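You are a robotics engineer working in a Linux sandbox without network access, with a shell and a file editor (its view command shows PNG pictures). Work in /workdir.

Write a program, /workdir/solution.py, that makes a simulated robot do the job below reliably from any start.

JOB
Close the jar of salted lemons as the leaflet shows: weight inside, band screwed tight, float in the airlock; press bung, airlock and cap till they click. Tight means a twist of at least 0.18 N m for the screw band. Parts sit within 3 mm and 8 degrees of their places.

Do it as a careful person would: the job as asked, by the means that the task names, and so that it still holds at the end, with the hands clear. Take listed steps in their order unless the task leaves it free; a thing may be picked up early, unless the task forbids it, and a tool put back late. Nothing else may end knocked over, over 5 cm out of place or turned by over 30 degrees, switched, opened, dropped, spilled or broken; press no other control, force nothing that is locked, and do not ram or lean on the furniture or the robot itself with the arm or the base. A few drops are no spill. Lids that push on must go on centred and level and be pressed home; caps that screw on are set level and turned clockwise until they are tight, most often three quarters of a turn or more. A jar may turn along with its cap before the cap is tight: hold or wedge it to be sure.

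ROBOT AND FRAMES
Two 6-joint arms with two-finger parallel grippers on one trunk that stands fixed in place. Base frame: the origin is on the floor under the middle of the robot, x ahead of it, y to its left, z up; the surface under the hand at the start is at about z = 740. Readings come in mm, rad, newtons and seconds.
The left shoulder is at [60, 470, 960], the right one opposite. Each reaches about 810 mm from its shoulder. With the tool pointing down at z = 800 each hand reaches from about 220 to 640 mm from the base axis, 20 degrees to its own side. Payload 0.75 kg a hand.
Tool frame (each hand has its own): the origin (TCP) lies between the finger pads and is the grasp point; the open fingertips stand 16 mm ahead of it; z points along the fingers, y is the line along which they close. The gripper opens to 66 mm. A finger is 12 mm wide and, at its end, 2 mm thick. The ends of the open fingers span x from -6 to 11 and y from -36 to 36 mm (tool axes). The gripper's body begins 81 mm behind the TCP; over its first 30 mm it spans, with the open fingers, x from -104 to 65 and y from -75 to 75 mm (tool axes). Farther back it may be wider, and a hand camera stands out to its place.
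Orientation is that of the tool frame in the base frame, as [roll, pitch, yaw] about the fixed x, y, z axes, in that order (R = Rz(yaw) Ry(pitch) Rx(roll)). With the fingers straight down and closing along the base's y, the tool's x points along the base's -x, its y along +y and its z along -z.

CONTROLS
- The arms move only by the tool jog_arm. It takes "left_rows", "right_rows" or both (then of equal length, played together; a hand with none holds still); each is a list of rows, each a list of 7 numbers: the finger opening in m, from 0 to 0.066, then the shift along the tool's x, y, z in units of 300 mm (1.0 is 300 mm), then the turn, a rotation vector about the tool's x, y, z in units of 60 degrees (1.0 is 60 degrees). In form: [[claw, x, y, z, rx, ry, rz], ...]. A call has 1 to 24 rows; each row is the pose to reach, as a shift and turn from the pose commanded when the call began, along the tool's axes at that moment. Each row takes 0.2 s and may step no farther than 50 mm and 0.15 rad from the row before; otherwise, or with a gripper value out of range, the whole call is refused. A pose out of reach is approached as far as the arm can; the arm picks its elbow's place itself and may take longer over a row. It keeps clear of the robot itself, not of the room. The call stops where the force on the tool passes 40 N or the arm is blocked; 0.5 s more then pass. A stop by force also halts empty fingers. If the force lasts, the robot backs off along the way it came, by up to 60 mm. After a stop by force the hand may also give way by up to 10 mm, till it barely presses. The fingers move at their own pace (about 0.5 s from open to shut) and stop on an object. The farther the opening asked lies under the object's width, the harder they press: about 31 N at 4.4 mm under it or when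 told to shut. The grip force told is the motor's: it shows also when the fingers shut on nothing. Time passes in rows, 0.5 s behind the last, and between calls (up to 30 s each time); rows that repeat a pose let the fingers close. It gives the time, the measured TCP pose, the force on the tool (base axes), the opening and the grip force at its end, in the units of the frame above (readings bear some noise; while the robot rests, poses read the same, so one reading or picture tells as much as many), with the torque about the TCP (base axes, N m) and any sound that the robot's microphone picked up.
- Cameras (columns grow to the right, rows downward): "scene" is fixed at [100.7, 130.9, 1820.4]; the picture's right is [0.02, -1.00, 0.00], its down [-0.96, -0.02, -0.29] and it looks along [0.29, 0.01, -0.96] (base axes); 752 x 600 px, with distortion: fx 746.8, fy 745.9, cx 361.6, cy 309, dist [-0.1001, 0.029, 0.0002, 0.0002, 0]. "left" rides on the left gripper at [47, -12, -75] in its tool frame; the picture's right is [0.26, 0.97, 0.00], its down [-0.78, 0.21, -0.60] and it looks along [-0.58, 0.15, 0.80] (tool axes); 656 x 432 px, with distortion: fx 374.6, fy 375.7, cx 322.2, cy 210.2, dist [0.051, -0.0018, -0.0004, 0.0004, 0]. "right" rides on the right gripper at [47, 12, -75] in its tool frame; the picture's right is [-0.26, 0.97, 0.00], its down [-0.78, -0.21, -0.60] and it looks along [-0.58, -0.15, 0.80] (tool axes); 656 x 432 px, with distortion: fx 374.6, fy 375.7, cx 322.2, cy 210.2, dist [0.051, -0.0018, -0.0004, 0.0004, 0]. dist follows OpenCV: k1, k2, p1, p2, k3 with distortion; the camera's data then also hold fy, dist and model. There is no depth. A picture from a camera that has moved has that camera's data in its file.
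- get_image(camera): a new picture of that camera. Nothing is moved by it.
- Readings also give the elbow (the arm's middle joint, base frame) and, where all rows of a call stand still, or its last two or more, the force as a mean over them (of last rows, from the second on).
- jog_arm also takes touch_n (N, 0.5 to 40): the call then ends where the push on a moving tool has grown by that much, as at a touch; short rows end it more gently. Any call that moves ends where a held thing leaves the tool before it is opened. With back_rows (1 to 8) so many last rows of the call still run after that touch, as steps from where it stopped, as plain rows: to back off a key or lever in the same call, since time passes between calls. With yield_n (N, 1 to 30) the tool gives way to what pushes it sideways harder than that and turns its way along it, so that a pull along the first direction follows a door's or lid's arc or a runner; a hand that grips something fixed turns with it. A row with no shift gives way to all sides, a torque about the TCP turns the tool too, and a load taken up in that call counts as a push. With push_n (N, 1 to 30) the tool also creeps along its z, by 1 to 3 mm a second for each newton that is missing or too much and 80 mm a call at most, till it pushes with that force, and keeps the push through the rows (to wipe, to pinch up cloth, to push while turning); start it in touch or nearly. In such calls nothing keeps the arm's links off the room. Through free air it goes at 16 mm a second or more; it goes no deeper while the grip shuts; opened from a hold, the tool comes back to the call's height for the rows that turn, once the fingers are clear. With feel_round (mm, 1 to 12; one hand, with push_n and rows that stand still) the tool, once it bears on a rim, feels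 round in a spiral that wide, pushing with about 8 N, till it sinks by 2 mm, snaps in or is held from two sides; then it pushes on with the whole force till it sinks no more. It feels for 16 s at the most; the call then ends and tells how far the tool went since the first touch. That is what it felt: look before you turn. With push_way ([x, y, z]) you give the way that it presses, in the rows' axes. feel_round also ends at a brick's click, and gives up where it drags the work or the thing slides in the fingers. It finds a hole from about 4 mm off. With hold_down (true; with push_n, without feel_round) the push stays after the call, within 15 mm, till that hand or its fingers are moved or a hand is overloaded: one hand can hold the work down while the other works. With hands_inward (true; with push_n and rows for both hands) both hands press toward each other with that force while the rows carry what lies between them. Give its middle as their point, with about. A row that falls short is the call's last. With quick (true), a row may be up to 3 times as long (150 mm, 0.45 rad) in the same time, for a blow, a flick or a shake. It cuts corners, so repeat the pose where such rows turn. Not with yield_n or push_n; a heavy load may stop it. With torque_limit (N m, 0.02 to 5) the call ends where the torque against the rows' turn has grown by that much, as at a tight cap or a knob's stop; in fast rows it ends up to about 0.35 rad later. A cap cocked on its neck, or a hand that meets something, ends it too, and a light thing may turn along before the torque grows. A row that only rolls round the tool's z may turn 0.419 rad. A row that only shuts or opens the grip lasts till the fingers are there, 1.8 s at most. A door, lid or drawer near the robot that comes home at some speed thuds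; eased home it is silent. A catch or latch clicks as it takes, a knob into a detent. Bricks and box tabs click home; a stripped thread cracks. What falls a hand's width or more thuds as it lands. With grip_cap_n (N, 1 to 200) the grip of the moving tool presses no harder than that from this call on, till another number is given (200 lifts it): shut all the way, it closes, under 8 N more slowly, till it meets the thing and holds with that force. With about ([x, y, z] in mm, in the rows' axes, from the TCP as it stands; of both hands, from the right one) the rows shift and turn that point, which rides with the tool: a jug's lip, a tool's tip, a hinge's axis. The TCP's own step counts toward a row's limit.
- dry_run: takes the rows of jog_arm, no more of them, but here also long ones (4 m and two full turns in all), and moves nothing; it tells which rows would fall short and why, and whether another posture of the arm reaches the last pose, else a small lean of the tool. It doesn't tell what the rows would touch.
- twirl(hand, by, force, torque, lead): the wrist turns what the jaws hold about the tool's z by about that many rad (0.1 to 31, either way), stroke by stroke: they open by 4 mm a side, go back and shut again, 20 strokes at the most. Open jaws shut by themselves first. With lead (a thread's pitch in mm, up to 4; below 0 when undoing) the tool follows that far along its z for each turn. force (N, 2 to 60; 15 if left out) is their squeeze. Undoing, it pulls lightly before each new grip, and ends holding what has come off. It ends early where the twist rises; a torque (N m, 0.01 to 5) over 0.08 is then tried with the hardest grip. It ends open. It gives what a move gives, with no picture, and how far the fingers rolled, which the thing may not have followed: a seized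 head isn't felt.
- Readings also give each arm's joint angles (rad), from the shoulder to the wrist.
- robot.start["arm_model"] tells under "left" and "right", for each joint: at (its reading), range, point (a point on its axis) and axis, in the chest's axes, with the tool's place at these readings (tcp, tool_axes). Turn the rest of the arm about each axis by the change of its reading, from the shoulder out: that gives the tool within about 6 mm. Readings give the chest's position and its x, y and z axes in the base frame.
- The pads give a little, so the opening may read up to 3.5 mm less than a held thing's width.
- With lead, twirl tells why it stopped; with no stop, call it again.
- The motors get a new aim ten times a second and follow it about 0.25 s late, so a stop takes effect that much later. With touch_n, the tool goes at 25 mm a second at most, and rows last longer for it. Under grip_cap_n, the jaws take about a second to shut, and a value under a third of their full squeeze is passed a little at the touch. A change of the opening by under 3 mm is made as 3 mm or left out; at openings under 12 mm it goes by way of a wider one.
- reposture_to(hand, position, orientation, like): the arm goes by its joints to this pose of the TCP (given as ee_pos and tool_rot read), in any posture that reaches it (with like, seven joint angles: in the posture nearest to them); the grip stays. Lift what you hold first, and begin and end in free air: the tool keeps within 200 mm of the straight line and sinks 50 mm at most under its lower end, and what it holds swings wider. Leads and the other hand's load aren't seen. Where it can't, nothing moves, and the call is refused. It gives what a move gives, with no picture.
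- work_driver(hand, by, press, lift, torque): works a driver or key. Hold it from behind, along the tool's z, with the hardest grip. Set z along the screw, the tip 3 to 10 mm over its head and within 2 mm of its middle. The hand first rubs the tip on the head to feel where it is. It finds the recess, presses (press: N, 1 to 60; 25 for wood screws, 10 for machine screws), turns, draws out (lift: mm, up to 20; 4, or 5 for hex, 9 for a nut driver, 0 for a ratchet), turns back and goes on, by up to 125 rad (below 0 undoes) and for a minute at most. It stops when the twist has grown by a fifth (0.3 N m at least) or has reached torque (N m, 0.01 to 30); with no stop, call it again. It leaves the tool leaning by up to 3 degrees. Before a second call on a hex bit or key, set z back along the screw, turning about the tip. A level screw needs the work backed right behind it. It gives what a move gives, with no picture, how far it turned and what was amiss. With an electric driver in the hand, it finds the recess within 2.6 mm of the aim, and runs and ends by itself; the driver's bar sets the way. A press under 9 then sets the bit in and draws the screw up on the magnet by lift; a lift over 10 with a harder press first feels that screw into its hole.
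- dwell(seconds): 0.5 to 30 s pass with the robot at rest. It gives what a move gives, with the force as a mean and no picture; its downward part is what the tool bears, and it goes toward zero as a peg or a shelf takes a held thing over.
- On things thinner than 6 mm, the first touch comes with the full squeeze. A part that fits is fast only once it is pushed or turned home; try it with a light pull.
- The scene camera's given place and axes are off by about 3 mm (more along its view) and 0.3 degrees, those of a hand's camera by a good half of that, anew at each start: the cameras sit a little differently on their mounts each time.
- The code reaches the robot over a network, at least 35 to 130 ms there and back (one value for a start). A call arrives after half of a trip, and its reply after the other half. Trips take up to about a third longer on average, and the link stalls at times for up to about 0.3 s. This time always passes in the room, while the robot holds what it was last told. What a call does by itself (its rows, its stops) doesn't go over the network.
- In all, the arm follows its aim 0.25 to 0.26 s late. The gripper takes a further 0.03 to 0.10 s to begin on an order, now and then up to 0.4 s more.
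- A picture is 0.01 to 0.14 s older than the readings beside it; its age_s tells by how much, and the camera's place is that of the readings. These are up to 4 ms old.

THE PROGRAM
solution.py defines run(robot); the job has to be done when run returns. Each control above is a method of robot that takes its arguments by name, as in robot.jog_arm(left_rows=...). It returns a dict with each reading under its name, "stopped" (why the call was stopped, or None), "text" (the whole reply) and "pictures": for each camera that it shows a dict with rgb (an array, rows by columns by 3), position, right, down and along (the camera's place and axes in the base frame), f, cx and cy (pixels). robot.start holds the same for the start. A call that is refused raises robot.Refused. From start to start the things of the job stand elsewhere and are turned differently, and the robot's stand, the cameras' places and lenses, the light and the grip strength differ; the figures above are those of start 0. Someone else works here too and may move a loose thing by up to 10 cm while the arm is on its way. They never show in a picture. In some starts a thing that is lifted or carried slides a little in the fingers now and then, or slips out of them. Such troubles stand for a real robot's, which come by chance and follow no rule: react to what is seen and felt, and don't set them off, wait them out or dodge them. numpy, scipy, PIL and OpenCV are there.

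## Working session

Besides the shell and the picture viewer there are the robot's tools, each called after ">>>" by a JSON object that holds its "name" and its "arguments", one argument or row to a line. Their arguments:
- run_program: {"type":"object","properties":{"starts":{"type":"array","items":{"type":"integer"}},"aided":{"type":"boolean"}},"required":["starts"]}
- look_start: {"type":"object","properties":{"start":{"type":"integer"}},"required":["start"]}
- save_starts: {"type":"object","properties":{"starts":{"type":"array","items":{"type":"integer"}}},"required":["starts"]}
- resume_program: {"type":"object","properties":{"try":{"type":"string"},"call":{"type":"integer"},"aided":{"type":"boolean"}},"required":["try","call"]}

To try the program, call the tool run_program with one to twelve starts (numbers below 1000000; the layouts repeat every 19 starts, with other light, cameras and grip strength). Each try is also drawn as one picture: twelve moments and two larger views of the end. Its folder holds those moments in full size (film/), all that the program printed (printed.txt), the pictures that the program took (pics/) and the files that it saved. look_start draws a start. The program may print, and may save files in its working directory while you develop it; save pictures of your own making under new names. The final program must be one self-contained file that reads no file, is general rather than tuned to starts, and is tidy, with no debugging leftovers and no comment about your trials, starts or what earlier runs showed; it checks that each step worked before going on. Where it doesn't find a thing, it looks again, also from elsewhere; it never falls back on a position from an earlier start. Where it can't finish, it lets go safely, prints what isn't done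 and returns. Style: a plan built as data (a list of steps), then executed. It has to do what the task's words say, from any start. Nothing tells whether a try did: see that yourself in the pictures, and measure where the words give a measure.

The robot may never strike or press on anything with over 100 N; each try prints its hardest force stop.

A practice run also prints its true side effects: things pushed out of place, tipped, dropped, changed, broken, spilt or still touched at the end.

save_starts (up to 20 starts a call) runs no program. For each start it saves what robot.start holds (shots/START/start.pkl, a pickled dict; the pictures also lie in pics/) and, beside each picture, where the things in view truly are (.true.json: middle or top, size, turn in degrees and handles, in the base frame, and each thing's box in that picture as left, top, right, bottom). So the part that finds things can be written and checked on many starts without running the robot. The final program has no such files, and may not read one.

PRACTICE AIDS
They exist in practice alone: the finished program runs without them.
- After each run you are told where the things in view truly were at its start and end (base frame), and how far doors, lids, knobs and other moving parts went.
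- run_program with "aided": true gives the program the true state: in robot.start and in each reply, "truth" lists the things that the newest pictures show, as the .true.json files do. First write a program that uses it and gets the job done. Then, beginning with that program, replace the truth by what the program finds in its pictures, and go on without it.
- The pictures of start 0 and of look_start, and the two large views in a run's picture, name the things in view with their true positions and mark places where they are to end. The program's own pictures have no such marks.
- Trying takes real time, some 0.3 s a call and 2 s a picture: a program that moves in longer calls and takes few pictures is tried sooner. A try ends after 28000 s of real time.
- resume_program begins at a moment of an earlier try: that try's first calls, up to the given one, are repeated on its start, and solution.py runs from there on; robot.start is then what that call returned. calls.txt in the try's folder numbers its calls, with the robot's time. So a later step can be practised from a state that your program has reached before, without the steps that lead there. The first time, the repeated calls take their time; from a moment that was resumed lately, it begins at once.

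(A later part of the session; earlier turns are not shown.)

```bash
cd /workdir/dev/src; cat 00_head.py 10_geom.py 20_arm.py 30_parts.py
```

```text
"""Closes the jar of salted lemons: weight, lid, screw band, bung, airlock cup, float and cap.

The parts are found by colour and measured by fitting their outlines in the pictures. The same
measurements calibrate the arms. Lengths are in mm, angles in rad and forces in N.
"""
from collections import Counter, namedtuple
from copy import copy
from itertools import product

import cv2
import numpy as np
from scipy import ndimage
from scipy.spatial.transform import Rotation

TABLE = 740.0
UP = np.array([0.0, 0.0, 1.0])
SIDE = {"left": 1.0, "right": -1.0}


class Setback(Exception):
    """A step went wrong in a way that another attempt may put right."""


class Lost(Setback):
    """A part is nowhere on the table."""


# ---------------------------------------------------------------- geometry

def turn(vector):
    return cv2.Rodrigues(np.asarray(vector, float))[0]


def turn_vector(matrix):
    return Rotation.from_matrix(matrix).as_rotvec()


def turn_y(angle):
    c, s = np.cos(angle), np.sin(angle)
    return np.array([[c, 0, s], [0, 1, 0], [-s, 0, c]])


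def turn_z(angle):
    c, s = np.cos(angle), np.sin(angle)
    return np.array([[c, -s, 0], [s, c, 0], [0, 0, 1]])


def frame(axes=np.eye(3), origin=(0, 0, 0)):
    result = np.eye(4)
    result[:3, :3], result[:3, 3] = axes, origin
    return result


def inverse(f):
    return frame(f[:3, :3].T, -f[:3, :3].T @ f[:3, 3])


def swing(vector, pivot, shift=0.0):
    """The motion that turns by a rotation vector about a pivot and then shifts."""
    axes = turn(vector)
    return frame(axes, pivot - axes @ pivot + shift)


def raised(f, height):
    return frame(origin=height * UP) @ f


def carry(f, points):
    return points @ f[:3, :3].T + f[:3, 3]


def carry_pose(f, pose):
    """A round part's pose is six numbers: its middle and its axis."""
    return np.r_[carry(f, pose[:3]), f[:3, :3] @ pose[3:]]


def unit(vector):
    return vector / (np.linalg.norm(vector, axis=-1, keepdims=True) + 1e-12)


def wrap(angle):
    return (angle + np.pi) % (2 * np.pi) - np.pi


def ramp(value):
    return np.clip(value, 0, 1)


def passes(eye, rays, solid):
    """Which rays from the eye miss a convex solid, given as rows (a, b, c, d) with a x + b y + c z <= d."""
    rate = rays @ solid[:, :3].T + 1e-9
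    cut = (solid[:, 3] - solid[:, :3] @ eye) / rate
    return np.where(rate < 0, cut, 0).max(-1) >= np.where(rate > 0, cut, 1).min(-1)


def spread(position, tilt):
    """Covariance of a pose with these standard deviations."""
    return np.diag([position ** 2] * 3 + [tilt ** 2] * 3).astype(float)


def tool_axes(heading, lean):
    """Fingers down and leaning towards the heading; a positive lean has the camera underneath."""
    return turn_z(heading) @ turn_y(np.pi - lean)


# ---------------------------------------------------------------- the arms

UPPER_ARM, ELBOW_BEND, FOREARM, HAND = np.hypot(60, 300), np.arctan2(60, 300), 300.0, 199.7
JOINT_LOW = np.array([-3.054, -1.815, 0.035, -3.054, -1.833, -3.054])
JOINT_HIGH = np.array([3.054, 1.222, 3.107, 3.054, 2.199, 3.054])
STIFFNESS = np.array([70.0, 265.0, 227.0, 58.0, 75.0, 20.0])  # N m per rad
FINGERTIP = np.array([3.0, 0.0, 16.0])
OPEN = 66.0


def shoulder(hand):
    return np.array([60.0, 470.0 * SIDE[hand], 960.0])


def chain(hand, q):
    """The tool frame, the joints' axes and a point on each axis."""
    sign = -SIDE[hand]
    base = turn_z(sign * q[0])
    root = shoulder(hand)
    elbow = root + base @ turn_y(q[1] + ELBOW_BEND)[:, 2] * UPPER_ARM
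    fore = base @ turn_y(q[1] + q[2])
    wrist = elbow + fore[:, 2] * FOREARM
    rolled = fore @ turn_z(sign * q[3])
    tool = rolled @ turn_y(q[4]) @ turn_z(sign * q[5])
    axes = np.array([sign * UP, base[:, 1], base[:, 1], sign * fore[:, 2], rolled[:, 1], sign * tool[:, 2]])
    return frame(tool, wrist + tool[:, 2] * HAND), axes, np.array([root, root, elbow, wrist, wrist, wrist])


def jacobian(hand, q):
    tool, axes, points = chain(hand, q)
    return np.vstack([np.cross(axes, tool[:3, 3] - points).T, axes.T])


def postures(hand, tool):
    """The joint angles, for both ways of bending the wrist, that put the tool there."""
    sign = -SIDE[hand]
    wrist = tool[:3, 3] - HAND * tool[:3, 2] - shoulder(hand)
    cosine = (wrist @ wrist - UPPER_ARM ** 2 - FOREARM ** 2) / (2 * UPPER_ARM * FOREARM)
    if abs(cosine) > 1:
        return []
    heading, bend = np.arctan2(wrist[1], wrist[0]), np.arccos(cosine)
    rise = (np.arctan2(np.hypot(wrist[0], wrist[1]), wrist[2])
            - np.arctan2(FOREARM * np.sin(bend), UPPER_ARM + FOREARM * cosine))
    m = (turn_z(heading) @ turn_y(rise + bend)).T @ tool[:3, :3]
    arm = [sign * heading, rise - ELBOW_BEND, bend + ELBOW_BEND]
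    a, b, c = np.arctan2(m[1, 2], m[0, 2]), np.arccos(np.clip(m[2, 2], -1, 1)), np.arctan2(m[2, 1], -m[2, 0])
    return [np.array(arm + [sign * a, b, sign * c]),
            np.array(arm + [wrap(sign * a + np.pi), -b, wrap(sign * c + np.pi)])]


def read_joints(reply, hand):
    """The joint angles, refined by the finer reading of the tool's pose."""
    q = np.delete(reply[hand + "_joint angles"], 2)
    tool = chain(hand, q)[0]
    axes = Rotation.from_euler("xyz", reply[hand + "_tool_rot"]).as_matrix()
    weight = 1 / np.array([0.2] * 3 + [0.0012] * 3)
    miss = np.r_[reply[hand + "_ee_pos"] - tool[:3, 3], turn_vector(axes @ tool[:3, :3].T)] * weight
    j = jacobian(hand, q) * weight[:, None]
    return q + np.linalg.solve(j.T @ j + np.eye(6) / 0.0006 ** 2, j.T @ miss)


def joint_lag(hand, q):
    """How far the commands lead the joints: the mean, from gravity, and the half-width, from friction."""
    tool, axes, points = chain(hand, q)
    masses = [(1, 0.8, (points[1] + points[2]) / 2), (2, 1.0, 0.55 * points[2] + 0.45 * points[3]),
              (5, 1.0, carry(tool, np.array([-15.0, 0.0, -120.0])))]
    load = np.array([9.81e-3 * sum(kg * axes[j] @ np.cross(UP, at - points[j]) for last, kg, at in masses if last >= j)
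                     for j in range(6)])
    mean = -load * [0, 2.4, 1.8, 11, 6.3, 0]
    half = np.array([2.5, 4.2 + 1.15 * abs(load[1]), 7.8, 2.5, 3.2, 2.5])
    return mean / 1000, half / 1000


# ---------------------------------------------------------------- the parts

class Shape:
    """A round part, given in (radius, height) from its foot.

    The profile is its cross-section. Rings, walls and dark lines show as edges in a picture, and
    the painted stretch of the surface has its colour. The bulk is the room it takes up, as
    cylinders (radius, from, to). It can rest on the table at these tilts (degrees), the usual one first.
    """

    def __init__(self, name, colour, profile, rings, walls, painted, rests=(0, 90, 180),
                 lines=(), bulk=None, clear=False):
        self.name, self.colour, self.rests, self.clear = name, colour, np.radians(rests), clear
        self.radius, self.height = np.max([*profile, *rings], axis=0)
        self.bulk = bulk or [(self.radius, 0, self.height)]
        middle = np.array([0, self.height / 2])
        self.profile = np.array(profile) - middle
        self.rings = np.array([*lines, *rings]) - middle
        self.lines, self.squash = len(lines), np.eye(3)
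        self.walls = np.reshape(walls, (-1, 2, 2)) - middle
        self.size = np.hypot(self.radius, self.height / 2)
        section = np.zeros((int(self.height * 4) + 9, int(self.radius * 4) + 9), np.uint8)
        corners = [(r + 1 if r else -1, z + 1) for r, z in profile]
        cv2.fillPoly(section, [np.round(np.multiply(corners, 64)).astype(np.int32)], 1, shift=4)
        self.core = cv2.erode(section, np.ones((3, 3), np.uint8)).astype(bool)
        r, z = np.linspace(*(np.array(painted) - middle), 8).T
        angle = np.arange(96) * 2.4
        self.paint = np.c_[np.tile(r, 12) * np.cos(angle), np.tile(r, 12) * np.sin(angle), np.tile(z, 12)]

    @staticmethod
    def facing(pose):
        """The part's frame, with its x axis towards the origin (the camera)."""
        side = unit(np.cross(pose[:3], pose[3:]) + 1e-9)
        return frame(np.c_[np.cross(side, pose[3:]), side, pose[3:]], pose[:3])

    def hides(self, pose, points):
        """Which points, in the camera's frame, lie behind the part."""
        rays, length = unit(points), np.linalg.norm(points, axis=1)
        nearest = rays @ pose[:3]
        hidden = (pose[:3] @ pose[:3] - nearest ** 2 < self.size ** 2) & (length > nearest - self.size)
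        far = np.minimum(length - 0.8, nearest + self.size)[hidden, None]
        depth = far + np.minimum(nearest[hidden, None] - self.size - far, 0) * np.linspace(0, 1, 40) ** 1.5
        x, y, z = np.moveaxis(carry(inverse(self.facing(pose)), depth[..., None] * rays[hidden, None]), -1, 0)
        row = np.clip((z + self.height / 2 + 1) * 4 + 0.5, 0, self.core.shape[0] - 1).astype(int)
        column = np.clip((np.hypot(x, y) + 1) * 4 + 0.5, 0, self.core.shape[1] - 1).astype(int)
        hidden[hidden] = self.core[row, column].any(axis=1)
        return hidden

    def edges(self, pose, spacing):
        """Points and tangents of the edges that face the camera, and the number of the edge of each."""
        own = self.facing(pose)
        eye = inverse(own)[:3, 3]
        rows = []
        for n, (r, z) in enumerate(self.rings):
            a = np.linspace(0, 2 * np.pi, int(np.clip(2 * np.pi * r / spacing, 12, 120)), endpoint=False)
            rows.append(np.c_[r * np.cos(a), r * np.sin(a), z + 0 * a, -np.sin(a), np.cos(a), 0 * a, n + 0 * a])
        for n, ((r0, z0), (r1, z1)) in enumerate(self.walls, len(self.rings)):
            slope = (r1 - r0) / (z1 - z0)
            cosine = (r0 + slope * (eye[2] - z0)) / max(eye[0], 1e-6)
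            if abs(cosine) < 1:
                count = int(np.clip((z1 - z0) * unit(eye)[0] / spacing, 1, 40))
                z = z0 + (z1 - z0) * (np.arange(count) + 0.5) / count
                r = r0 + slope * (z - z0)
                for sine in np.sqrt(1 - cosine ** 2) * np.array([1, -1]):
                    along = np.tile([slope * cosine, slope * sine, 1, n], (count, 1))
                    rows.append(np.c_[r * cosine, r * sine, z, along])
        rows = np.vstack(rows)
        points = carry(own, rows[:, :3])
        shown = ~self.hides(pose, points) | (self.clear & (rows[:, 6] >= len(self.rings)))
        return (pose[:3] + (points[shown] - pose[:3]) @ self.squash, rows[shown, 3:6] @ own[:3, :3].T @ self.squash,
                rows[shown, 6].astype(int))

    def squashed(self, direction, share):
        """The same part, squeezed to a share of its width in one direction."""
        other = copy(self)
        other.squash = np.eye(3) - (1 - share) * np.outer(direction, direction)
        return other

    def depth(self, tilt):
        """How far the part reaches under its middle when it's tilted this much."""
        return (self.profile @ [np.sin(tilt), -np.cos(tilt)]).max()

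    def resting(self, x, y, tilt=0.0, heading=0.0):
        return np.r_[x, y, TABLE + self.depth(tilt), (turn_z(heading) @ turn_y(tilt))[:, 2]]

    def point(self, pose, height):
        """The point on the axis at this height over the foot."""
        return pose[:3] + pose[3:] * (height - self.height / 2)


JAR = Shape("jar", "yellow",
            [(0, 0), (46.8, 0), (46.8, 13.5), (45, 14.5), (44, 14.5), (44, 85), (21, 108), (0, 108)],
            rings=[(46.8, 0), (46.8, 13.5), (45, 14.5), (22.1, 111.6), (22.1, 133.8), (25.7, 133.8)],
            walls=[[(46.8, 0), (46.8, 13.5)]], painted=[(30, 40), (15, 105)], rests=[0],
            bulk=[(47, 0, 98), (36, 98, 109), (27, 109, 134)])
WEIGHT = Shape("weight", "brown",
               [(0, 0), (19, 0), (20, 1), (20, 7), (8.1, 9), (6.9, 19.6), (5.9, 20.6), (0, 20.6)],
               rings=[(19.4, 0.3), (20, 7), (6.9, 19.6), (5.9, 20.6), (8.1, 9)], walls=[[(20, 1), (20, 7)]],
               painted=[(18, 7), (2, 11)], rests=[0, 90, 133, 180])
LID = Shape("lid", "white",
            [(7.2, 0), (21, 0), (21, 5.6), (25.75, 5.6), (25.75, 7.8), (12.5, 8), (12.5, 19.2), (7.2, 19.2)],
            rings=[(21, 0), (25.75, 5.6), (25.75, 7.8), (12.5, 19.1), (7.2, 18.2)], walls=[[(12.5, 8), (12.5, 19)]],
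            painted=[(19, 8), (11, 18)], rests=[0, 139, 180])
BAND = Shape("band", "gold",
             [(26.5, 0), (29.25, 0), (29.25, 15.7), (27.8, 17.5), (19.5, 17.5), (19.5, 15), (26.5, 15)],
             rings=[(26.5, 0), (29.25, 0), (29.2, 15.7), (27.8, 17.5), (19.5, 17.5)],
             walls=[[(29.25, 0), (29.25, 15.7)]], painted=[(28, 6), (22, 17)])
BUNG = Shape("bung", "red",
             [(4.1, 0), (6.5, 0), (7.1, 3), (7.1, 8.6), (11.5, 8.6), (11.5, 19.5), (4.1, 19.5)],
             rings=[(4.1, 0), (6.5, 0), (11.5, 8.6), (11.46, 19.5), (4.1, 18.5)],
             walls=[[(11.46, 8.6), (11.46, 19.5)], [(7.1, 3), (7.1, 8.6)]], painted=[(10, 10), (8, 19)],
             rests=[0, 60, 90, 180])
CUP = Shape("airlock cup", "white",
            [(0, 0), (2.5, 0), (3.9, 3), (3.9, 15.3), (15, 15.3), (16, 17.3), (16, 61.8), (13.5, 61.8),
             (13.5, 17.5), (0, 17.5)],
            rings=[(2.5, 0), (15, 15.4), (15.8, 61.8), (13.5, 61.8)], lines=[(16.1, 39)],
            walls=[[(16, 17.3), (16, 61.3)], [(13.5, 18), (13.5, 61)], [(3.9, 3), (3.9, 15.3)]],
            painted=[(11, 20), (11, 58)], rests=[90, 180], bulk=[(4, 0, 15), (16, 15, 62)], clear=True)
FLOAT = Shape("float", "orange", [(0, 0), (8.93, 0), (8.93, 30.9), (8, 32), (0, 32)],
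              rings=[(6, 0), (8.93, 0), (8.93, 30.9)], walls=[[(8.93, 0), (8.93, 30.9)]],
              painted=[(7, 3), (6, 30)])
CAP = Shape("cap", "green", [(0, 0), (19.35, 0), (19.35, 12), (18.3, 13), (0, 13)],
            rings=[(17, 0), (19.35, 0), (19.3, 12.2)], walls=[[(19.35, 0), (19.35, 12)]],
            painted=[(18, 4), (4, 13)])
SHAPES = [JAR, BUNG, CAP, BAND, FLOAT, WEIGHT, LID, CUP]

# Hue and its spread in degrees, then the least and the most saturation.
COLOURS = {"red": (5, 9, 0.5, 2), "orange": (27, 8, 0.62, 2), "brown": (12, 15, 0.22, 0.68),
           "gold": (45, 11, 0.25, 2), "yellow": (52, 11, 0.35, 2), "green": (130, 28, 0.2, 2),
           "wood": (32, 9, 0.25, 0.7), "table": (210, 25, 0.11, 2)}
```

```bash
cd /workdir/dev/src; cat 40_vision.py 50_world.py
```

```text
# ---------------------------------------------------------------- pictures

Sighting = namedtuple("Sighting", "pose covariance quality shown edges")  # in the camera's frame
FAINT = 0.2  # sightings of a lower quality count for nothing


def camera_frame(data):
    u, _, v = np.linalg.svd(np.c_[data["right"], data["down"], data["along"]])
    return frame(u @ v, data["position"])


def finger_solids(opening):
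    """Each finger as two convex solids in the tool frame."""
    half, solids = opening / 2, []
    for side in (1, -1):
        blade = [(0, 0, 1, 16.5), (0, 0, -1, 60), (1, 0, 0.19, 11.6), (-1, 0, 0.34, 8.0),
                 (0, side, 0.46, half + 9.9), (0, -side, -0.09, -half - 0.9)]
        root = [(0, 0, 1, -52), (0, 0, -1, 70), (1, 0, 0, 32), (-1, 0, 0, 30),
                (0, side, 0, half + 42), (0, -side, 0, -half - 4.5)]
        solids += [np.array(blade), np.array(root)]
    return solids


class Picture:
    """One picture with its lens. Points and poses are in the camera's frame."""

    def __init__(self, data, mount=None, opening=None):
        self.rgb, self.mount, self.opening = data["rgb"], mount, opening
        self.size = np.array(self.rgb.shape[1::-1])
        self.focal = np.array([data["f"], data.get("fy", data["f"])])
        self.centre = np.array([data["cx"], data["cy"]])
        self.lens = data.get("dist", np.zeros(5))
        self.log = cv2.GaussianBlur(np.log(self.rgb.astype(np.float32) + 25), (0, 0), 0.7)
        gx, gy = cv2.Sobel(self.log, -1, 1, 0) / 4, cv2.Sobel(self.log, -1, 0, 1) / 4
        steep = np.sqrt((gx * gx + gy * gy).sum(2))
        # Edge directions as doubled angles, so that dark-to-light and light-to-dark count alike.
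        self.grain = np.dstack([(gx * gx - gy * gy).sum(2), 2 * (gx * gy).sum(2)])
        self.grain /= (steep * (steep + 0.12) + 1e-6)[..., None]
        self.hsv = cv2.cvtColor(cv2.GaussianBlur(self.rgb.astype(np.float32), (0, 0), 0.8), cv2.COLOR_RGB2HSV)
        self.maps = {}
        # Every fourth pixel: 1 where the fingers leave the view free.
        grid = np.dstack(np.meshgrid(*(np.arange(0.0, n, 4) for n in self.size)))
        lens = np.array([[self.focal[0], 0, self.centre[0]], [0, self.focal[1], self.centre[1]], [0, 0, 1]])
        rays = cv2.undistortPoints(grid.reshape(-1, 1, 2), lens, np.array(self.lens, float))[:, 0]
        far = np.c_[rays, np.ones(len(rays))] * 1000
        self.uncovered = self.shows(far).reshape(grid.shape[:2]).astype(np.float32)

    def colour(self, name):
        """How much each pixel has this colour, from 0 to 1."""
        if name not in self.maps:
            hue, saturation, value = cv2.split(self.hsv)
            if name == "white":
                match = ramp(1.2 - saturation / 0.3) * ramp(value / np.median(value) * 3 - 1.8)
            elif name == "warm":
                match = ramp(1 - (self.log[..., 2] - self.log[..., 0]) / 0.35)
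            else:
                middle, width, least, most = COLOURS[name]
                match = (ramp(2 - 1.5 * np.abs((hue - middle + 180) % 360 - 180) / width) * ramp(value / 12 - 1)
                         * ramp((saturation - least) * 10 + 0.5) * ramp((most - saturation) * 10 + 0.5))
            if name == "table":
                match = np.maximum(match, ramp((self.rgb[..., 2] - 243.0) / 8))
            self.maps[name] = match.astype(np.float32)
        return self.maps[name]

    def project(self, points):
        x, y = np.moveaxis(np.clip(points[..., :2] / np.maximum(points[..., 2:], 1), -1.3, 1.3), -1, 0)
        k1, k2, p1, p2 = self.lens[:4]
        r2 = x * x + y * y
        gain = 1 + k1 * r2 + k2 * r2 * r2
        return np.stack([x * gain + 2 * p1 * x * y + p2 * (r2 + 2 * x * x),
                         y * gain + 2 * p2 * x * y + p1 * (r2 + 2 * y * y)], -1) * self.focal + self.centre

    def shows(self, points, others=()):
        """Which points are in view and behind neither a finger nor one of the other parts."""
        pixels = self.project(points)
        shown = (points[:, 2] > 20) & (pixels > 3).all(1) & (pixels < self.size - 4).all(1)
        if self.opening is not None:
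            for solid in finger_solids(self.opening):
                shown &= passes(self.mount[:3, 3], points @ self.mount[:3, :3].T, solid)
        for shape, pose in others:
            shown[shown] = ~shape.hides(pose, points[shown])
        return shown

    @staticmethod
    def sample(image, pixels, border=cv2.BORDER_REPLICATE):
        grid = np.array(pixels, np.float32, ndmin=3, order="C")
        return cv2.remap(image, grid, None, cv2.INTER_LINEAR, borderMode=border)

    def outline(self, shape, pose, others=()):
        """The visible edge points of a part, their pixels, normals and edge numbers, and their share of all."""
        points, tangents, edge = shape.edges(pose, 3.5 * np.linalg.norm(pose[:3]) / self.focal[0])
        shown = self.shows(points, others)
        points, pixels = points[shown], self.project(points[shown])
        along = unit(self.project(points + 0.2 * tangents[shown]) - pixels)
        return points, pixels, along[:, ::-1] * [1, -1], edge[shown], shown.sum() / max(len(shown), 1)

    def agreement(self, pixels, normals, reach):
        """How well the picture's edges follow an outline, for each shift of up to reach pixels."""
        cells = np.round(pixels).astype(int)
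        low, high = cells.min(0), cells.max(0) + 1
        stencil = np.zeros((*(high - low)[::-1], 2), np.float32)
        doubled = np.c_[normals[:, 0] ** 2 - normals[:, 1] ** 2, 2 * normals[:, 0] * normals[:, 1]]
        np.add.at(stencil, tuple((cells - low).T[::-1]), doubled)
        x, y = np.meshgrid(np.arange(low[0] - reach, high[0] + reach), np.arange(low[1] - reach, high[1] + reach))
        window = cv2.remap(self.grain, x.astype(np.float32), y.astype(np.float32), cv2.INTER_NEAREST)
        return cv2.matchTemplate(window, stencil, cv2.TM_CCORR) / len(pixels)

    def align(self, shape, guesses, reach, others=()):
        """Shifts each guess by up to reach mm across the view to its best fit; best first."""
        results = []
        for pose in guesses:
            _, pixels, normals, _, share = self.outline(shape, pose, others)
            if len(pixels) < 12:
                continue
            scale = self.focal[0] / pose[2]
            span = int(np.clip(reach * scale, 2, 70))
            score = cv2.GaussianBlur(self.agreement(pixels, normals, span), (0, 0), 1.0) * share ** 0.25
            row, column = np.unravel_index(score.argmax(), score.shape)
            results.append((score.max(), pose + np.r_[column - span, row - span, 0, 0, 0, 0] / scale))
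        return [pose for _, pose in sorted(results, key=lambda result: -result[0])]

    def edge_peaks(self, pixels, normals, dark, reach):
        """Offsets and strengths of the edges (or dark lines) that cross each normal."""
        offsets = np.arange(-reach - 2.5, reach + 2.6, 0.5)
        lines = pixels[:, None] + offsets[:, None] * normals[:, None]
        aside = normals[:, None, ::-1] * [1.5, -1.5]
        level = sum(self.sample(self.log, lines + k * aside) for k in (-1, 0, 1)) / 3
        edge = np.linalg.norm(level[:, 7:-3] - level[:, 3:-7], axis=2)
        trough = np.maximum((level[:, 10:] + level[:, :-10]) / 2 - level[:, 5:-5], 0).sum(2)
        strength = np.where(dark[:, None], trough, edge)
        before, here, after = strength[:, :-2], strength[:, 1:-1], strength[:, 2:]
        peak = (here >= before) & (here > after)
        between = 0.25 * (before - after) / np.minimum(before - 2 * here + after, -1e-6)
        return offsets[6:-6] + peak * between, peak * here / (here + 0.12)

    def fit(self, shape, guess, covariance, others=(), expected=None):
        """Fits a part's outline to the edges near a guess; None if too little of it shows.

        Colour counts for less where the part is expected, since it may lie in the hand's shadow.
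        """
        pose, prior = guess, np.linalg.inv(covariance)
        expected, least_tint = (guess, 0.0) if expected is None else (expected, 0.33)
        for reach, widths in ((5, (3, 2, 1.5)), (3, (1.5, 1, 1)), (2.5, (1, 0.7, 0.7))):
            points, pixels, normals, edge, share = self.outline(shape, pose, others)
            dark = edge < shape.lines
            if len(points) < 12:
                return None
            slope = np.stack([((self.project(points + 0.01 * e) - pixels) * normals).sum(1) * 100
                              for e in np.eye(3)], 1)
            j = np.c_[slope, np.cross(np.cross(points - pose[:3], slope), pose[3:])]
            offsets, strengths = self.edge_peaks(pixels, normals, dark, reach)
            step, each = np.zeros(6), np.arange(len(points))
            for width in widths:
                pull = strengths ** 2 / (1 + ((offsets - (j @ step)[:, None]) / width) ** 2) ** 2
                best = pull.argmax(1)
                weight = 2 * pull[each, best]
                information = j.T @ (j * weight[:, None]) + prior
                step = np.linalg.solve(information, j.T @ (weight * offsets[each, best]) + prior @ (expected - pose))
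            pose = np.r_[pose[:3] + step[:3], unit(pose[3:] + step[3:])]
        paint = carry(shape.facing(pose), shape.paint)
        paint = paint[self.shows(paint, others)]
        tint = self.sample(self.colour(shape.colour), self.project(paint)).mean() if len(paint) > 7 else 0.45
        grain = self.sample(self.grain, pixels + normals * (j @ step)[:, None])[0]
        match = grain[:, 0] * (normals[:, 0] ** 2 - normals[:, 1] ** 2) + grain[:, 1] * 2 * normals.prod(1)
        weights = 1 / (np.bincount(edge)[edge] + 6)
        match = np.average(np.where(dark, np.sqrt(pull.max(1)), match), weights=weights)
        pixel = np.linalg.norm(pose[:3]) / self.focal[0]
        blur = spread(0.25 * pixel, 0.4 * pixel / shape.size)
        blur[:3, :3] += np.outer(pose[:3], pose[:3]) * (0.3 * pixel / shape.size) ** 2
        quality = match * ramp(max(tint, min(3 * tint, least_tint)) / 0.6)
        return Sighting(pose, np.linalg.inv(information) + blur, quality, share, weights.sum())

    def track(self, shape, expected, covariance, others=()):
        """Measures a part close to where it is expected."""
        ray = unit(expected[:3])
        across = np.eye(3) - np.outer(ray, ray)
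        reach = 3 * np.sqrt(np.linalg.eigvalsh(across @ covariance[:3, :3] @ across)[-1])
        depth = np.sqrt(ray @ covariance[:3, :3] @ ray)
        steps = (0, -1.2, 1.2) if depth * shape.size * self.focal[0] > 2 * expected[2] ** 2 else (0,)
        guesses = [expected + np.r_[ray, 0, 0, 0] * depth * k for k in steps]
        square = np.eye(3) - np.outer(expected[3:], expected[3:])
        variances, directions = np.linalg.eigh(square @ covariance[3:, 3:] @ square)
        for variance, direction in zip(variances, directions.T):
            count = min(int(np.sqrt(max(variance, 0)) / 0.06), 4)
            guesses = [np.r_[guess[:3], unit(guess[3:] + 0.1 * k * direction)]
                       for guess in guesses for k in range(-count, count + 1)]
        fits = [self.fit(shape, guess, covariance, others, expected)
                for guess in [expected] + self.align(shape, guesses, reach, others)[:1 + (len(guesses) > 3)]]
        prior = np.linalg.inv(covariance)
        return max(filter(None, fits), default=None,
                   key=lambda fit: fit.quality - 0.01 * (fit.pose - expected) @ prior @ (fit.pose - expected))

    def recognise(self, shape, expectations, others=()):
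        """The best sighting for some pairs of pose and covariance, favouring the earlier; None if it's faint."""
        best, least = None, FAINT + 0.05
        for pose, covariance in expectations:
            sighting = self.track(shape, pose, covariance, others)
            if sighting and sighting.quality > least:
                best, least = sighting, sighting.quality + 0.06
        return best

    def search(self, shape, camera, slack, tilts, others=()):
        """Sightings of a part anywhere on the table, best first; slack is the camera's doubt, in rad."""
        x, y = np.meshgrid(np.arange(150, 800, 2.5), np.arange(-600, 600, 2.5), indexing="ij")
        z = TABLE + shape.depth(tilts[0]) * (1.2 if tilts[0] == 0 else 1)
        to_camera = inverse(camera)
        points = carry(to_camera, np.dstack([x, y, z + 0 * x]))
        pixels = self.project(points)
        shown = self.sample(self.uncovered, pixels / 4, cv2.BORDER_CONSTANT) * (points[..., 2] > 20)
        tint, table = (self.sample(self.colour(name), pixels) * shown for name in (shape.colour, "table"))
        width = shape.radius / 2.5
        blobs = cv2.GaussianBlur(tint, (0, 0), 0.7 * width) - cv2.GaussianBlur(tint, (0, 0), 1.8 * width)
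        blobs *= ramp(0.1 + 3 * cv2.GaussianBlur(table, (0, 0), 1.5 * width))
        peaks = np.argwhere((blobs > 0.015) & (blobs == ndimage.maximum_filter(blobs, int(2 * width))))
        sightings = []
        for (i, k), tilt in product(sorted(peaks, key=lambda peak: -blobs[tuple(peak)])[:6], tilts):
            lying = np.sin(tilt) > 0.1
            poses = [carry_pose(to_camera, shape.resting(x[i, k], y[i, k], tilt, heading))
                     for heading in np.arange(24 if lying else 1) * np.pi / 12]
            if slack > 0.02 and not lying:
                poses = [poses[0] * np.repeat([1 + slack * n, 1], 3) for n in (-1, 0, 1)]
            for guess in self.align(shape, poses, 0.7 * shape.size + 4, others)[:2 if lying else 1]:
                covariance = spread(4, 0.12 if lying else slack + 0.01)
                covariance[:3, :3] += np.outer(guess[:3], guess[:3]) * slack ** 2
                sighting = self.fit(shape, guess, covariance, others)
                if sighting:
                    credit = self.on_table(shape, sighting.pose) * ramp(0.3 + sighting.shown)
                    if shape.clear and lying:
                        credit *= self.stem_first(shape, sighting.pose, others)
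                    evidence = np.sqrt(sighting.edges / 3) if len(tilts) > 1 else 1
                    sightings.append(sighting._replace(quality=FAINT + (sighting.quality * credit - FAINT) * evidence))
        return sorted(sightings, key=lambda sighting: -sighting.quality)

    def stem_first(self, shape, pose, others):
        """Near 1 if the stem shows at the foot of a lying part, near 0.2 if it shows at the other end."""
        tints = []
        for low in (3, shape.height + 4):
            points = np.array([shape.point(pose, low + height) for height in range(9)])
            points = points[self.shows(points - 5 * unit(points), others)]
            tints.append(self.sample(self.colour(shape.colour), self.project(points)).mean() if len(points) else 0.3)
        return ramp(0.75 + 0.6 * (tints[0] - tints[1]))

    def on_table(self, shape, pose):
        """Near 1 if the table shows round a part, near 0 for a drawing on the leaflet."""
        a = np.linspace(0, 2 * np.pi, 32, endpoint=False)
        ring = pose[:3] + np.c_[np.cos(a), np.sin(a), 0 * a] * (shape.size + 3)
        ring = ring[self.shows(ring)]
        return ramp(0.2 + 2.5 * self.sample(self.colour("table"), self.project(ring)).mean()) if len(ring) else 0.0


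# ---------------------------------------------------------------- what is known

View = namedtuple("View", "camera q picture")


class World:
    """Estimates the errors of the arms and the cameras together with the poses of the parts.

    An arm's errors: six joint offsets, the turn and shift of its base, and those of its camera.
    The earlier belief (mean, prior) and the sightings made since give the state and its covariance.
    """

    ARM_DOUBT = np.repeat([0.04, 0.005, 3.0, 0.003, 1.2], [6, 3, 3, 3, 3])
    SCENE_DOUBT = np.repeat([0.007, 4.0], 3)

    def __init__(self, start):
        doubts = {"left": self.ARM_DOUBT, "right": self.ARM_DOUBT, "scene": self.SCENE_DOUBT,
                  **dict.fromkeys(SHAPES, np.ones(6))}
        ends = np.cumsum([len(doubt) for doubt in doubts.values()])
        self.index = dict(zip(doubts, np.split(np.arange(ends[-1]), ends[:-1])))
        self.state, self.covariance = np.zeros(ends[-1]), np.diag(np.concatenate(list(doubts.values())) ** 2)
        self.mean, self.prior, self.sightings = self.state.copy(), self.covariance.copy(), []
        self.placed = []
        self.scene, self.mounts = camera_frame(start["pictures"]["scene"]), {}
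        for hand in SIDE:
            tool = chain(hand, read_joints(start, hand))[0]
            axes = tool[:3, :3].T @ camera_frame(start["pictures"][hand])[:3, :3]
            self.mounts[hand] = frame(axes, [47.15, -12.5 * SIDE[hand], -75.5])

    def remove(self, shape):
        self.placed = [other for other in self.placed if other is not shape]
        self.sightings = [sighting for sighting in self.sightings if sighting[1] is not shape]

    def place(self, shape, pose, doubt, on=None):
        """Starts a new belief about a part's pose. If it sits on another part, it moves with that."""
        self.remove(shape)
        self.placed.append(shape)
        index = self.index[shape]
        self.mean[index] = self.state[index] = pose
        for matrix in (self.prior, self.covariance):
            matrix[index] = matrix[self.index[on]] if on else 0
            matrix[:, index] = matrix[:, self.index[on]] if on else 0
            matrix[index, index] += np.square(doubt)

    def place_on_table(self, shape, pose):
        level = abs(pose[5]) > 0.99
        self.place(shape, pose, [100, 100, 0.3, 0.004, 0.004, 0.01] if level else [100, 100, 0.7, 1, 1, 0.02])

    def unsettle(self, keys, doubt, shift=0.0):
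        """Allows for a change that these parts, or the errors of an arm, have in common."""
        index = np.concatenate([self.index[key] for key in keys])
        for values, matrix in ((self.mean, self.prior), (self.state, self.covariance)):
            values[index] += np.tile(shift + np.zeros(len(doubt)), len(keys))
            matrix[np.ix_(index, index)] += np.tile(np.diag(np.square(doubt)), (len(keys), len(keys)))

    def pose(self, shape):
        return self.state[self.index[shape]]

    def parts(self, *left_out):
        return [(shape, self.pose(shape)) for shape in self.placed if shape not in left_out]

    def base(self, hand):
        errors = self.state[self.index[hand]]
        return swing(errors[6:9], shoulder(hand), errors[9:12])

    def offsets(self, hand):
        return self.state[self.index[hand][:6]]

    def tool(self, hand, q):
        """Where the tool truly is when the joints read q."""
        return self.base(hand) @ chain(hand, q + self.offsets(hand))[0]

    def postures(self, hand, tool):
        """The joint readings at which the tool truly is there."""
        return [q - self.offsets(hand) for q in postures(hand, inverse(self.base(hand)) @ tool)]

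    def mount(self, hand):
        errors = self.state[self.index[hand]]
        return swing(errors[12:15], FINGERTIP, errors[15:]) @ self.mounts[hand]

    def camera(self, view):
        """A view's camera frame, and for each of its errors the turn and shift that it causes."""
        def free(axes, pivot):
            return np.block([[axes.T, np.cross(pivot, axes.T)], [0 * axes, axes.T]])

        if view.camera == "scene":
            errors, place = self.state[self.index["scene"]], self.scene[:3, 3]
            return swing(errors[:3], place, errors[3:]) @ self.scene, free(np.eye(3), place)
        hand = view.camera
        tool, axes, points = chain(hand, view.q + self.offsets(hand))
        twists = np.vstack([np.c_[axes, np.cross(points, axes)], free(np.eye(3), shoulder(hand)),
                            free(tool[:3, :3], carry(tool, FINGERTIP))])
        return self.base(hand) @ tool @ self.mount(hand), twists

    def in_view(self, view, *left_out):
        """The parts and their poses in a view's camera frame."""
        to_camera = inverse(self.camera(view)[0])
        return [(shape, carry_pose(to_camera, pose)) for shape, pose in self.parts(*left_out)]

    def linearise(self, view, shape):
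        """A part's pose in a view, its derivatives and the indices of the state that they belong to."""
        camera, twists = self.camera(view)
        pose, axes = self.pose(shape), camera[:3, :3]
        by_errors = -np.c_[(np.cross(twists[:, :3], pose[:3]) + twists[:, 3:]) @ axes,
                           np.cross(twists[:, :3], pose[3:]) @ axes].T
        return (carry_pose(inverse(camera), pose), np.c_[by_errors, np.kron(np.eye(2), axes.T)],
                np.r_[self.index[view.camera], self.index[shape]])

    def predict(self, view, shape):
        """Where a part should show in a view, with the covariance of that."""
        pose, j, index = self.linearise(view, shape)
        return pose, j @ self.covariance[np.ix_(index, index)] @ j.T

    def add(self, view, shape, sighting):
        wobble = spread(0.15 + 0.0012 * np.linalg.norm(sighting.pose[:3]), 0.003)
        self.sightings.append((view, shape, sighting.pose,
                               np.linalg.cholesky(np.linalg.inv(sighting.covariance + wobble)).T))

    def solve(self, tolerances=(12, 6, 3, 3)):
        """Robust least squares, one round for each tolerance (in standard deviations)."""
        earlier = np.linalg.inv(self.prior)
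        for tolerance in tolerances:
            information, pull = earlier.copy(), earlier @ (self.mean - self.state)
            for view, shape, seen, weights in self.sightings:
                pose, j, index = self.linearise(view, shape)
                j, miss = weights @ j, weights @ (seen - pose)
                trust = 1 / (1 + miss @ miss / tolerance ** 2)
                information[np.ix_(index, index)] += trust * j.T @ j
                pull[index] += trust * j.T @ miss
            self.covariance = np.linalg.inv(information)
            self.state = self.state + self.covariance @ pull
            for shape in self.placed:
                self.state[self.index[shape][3:]] = unit(self.pose(shape)[3:])

    def learn(self):
        """Works the sightings into the belief for good."""
        self.solve()
        self.mean, self.prior, self.sightings = self.state.copy(), (self.covariance + self.covariance.T) / 2, []
```

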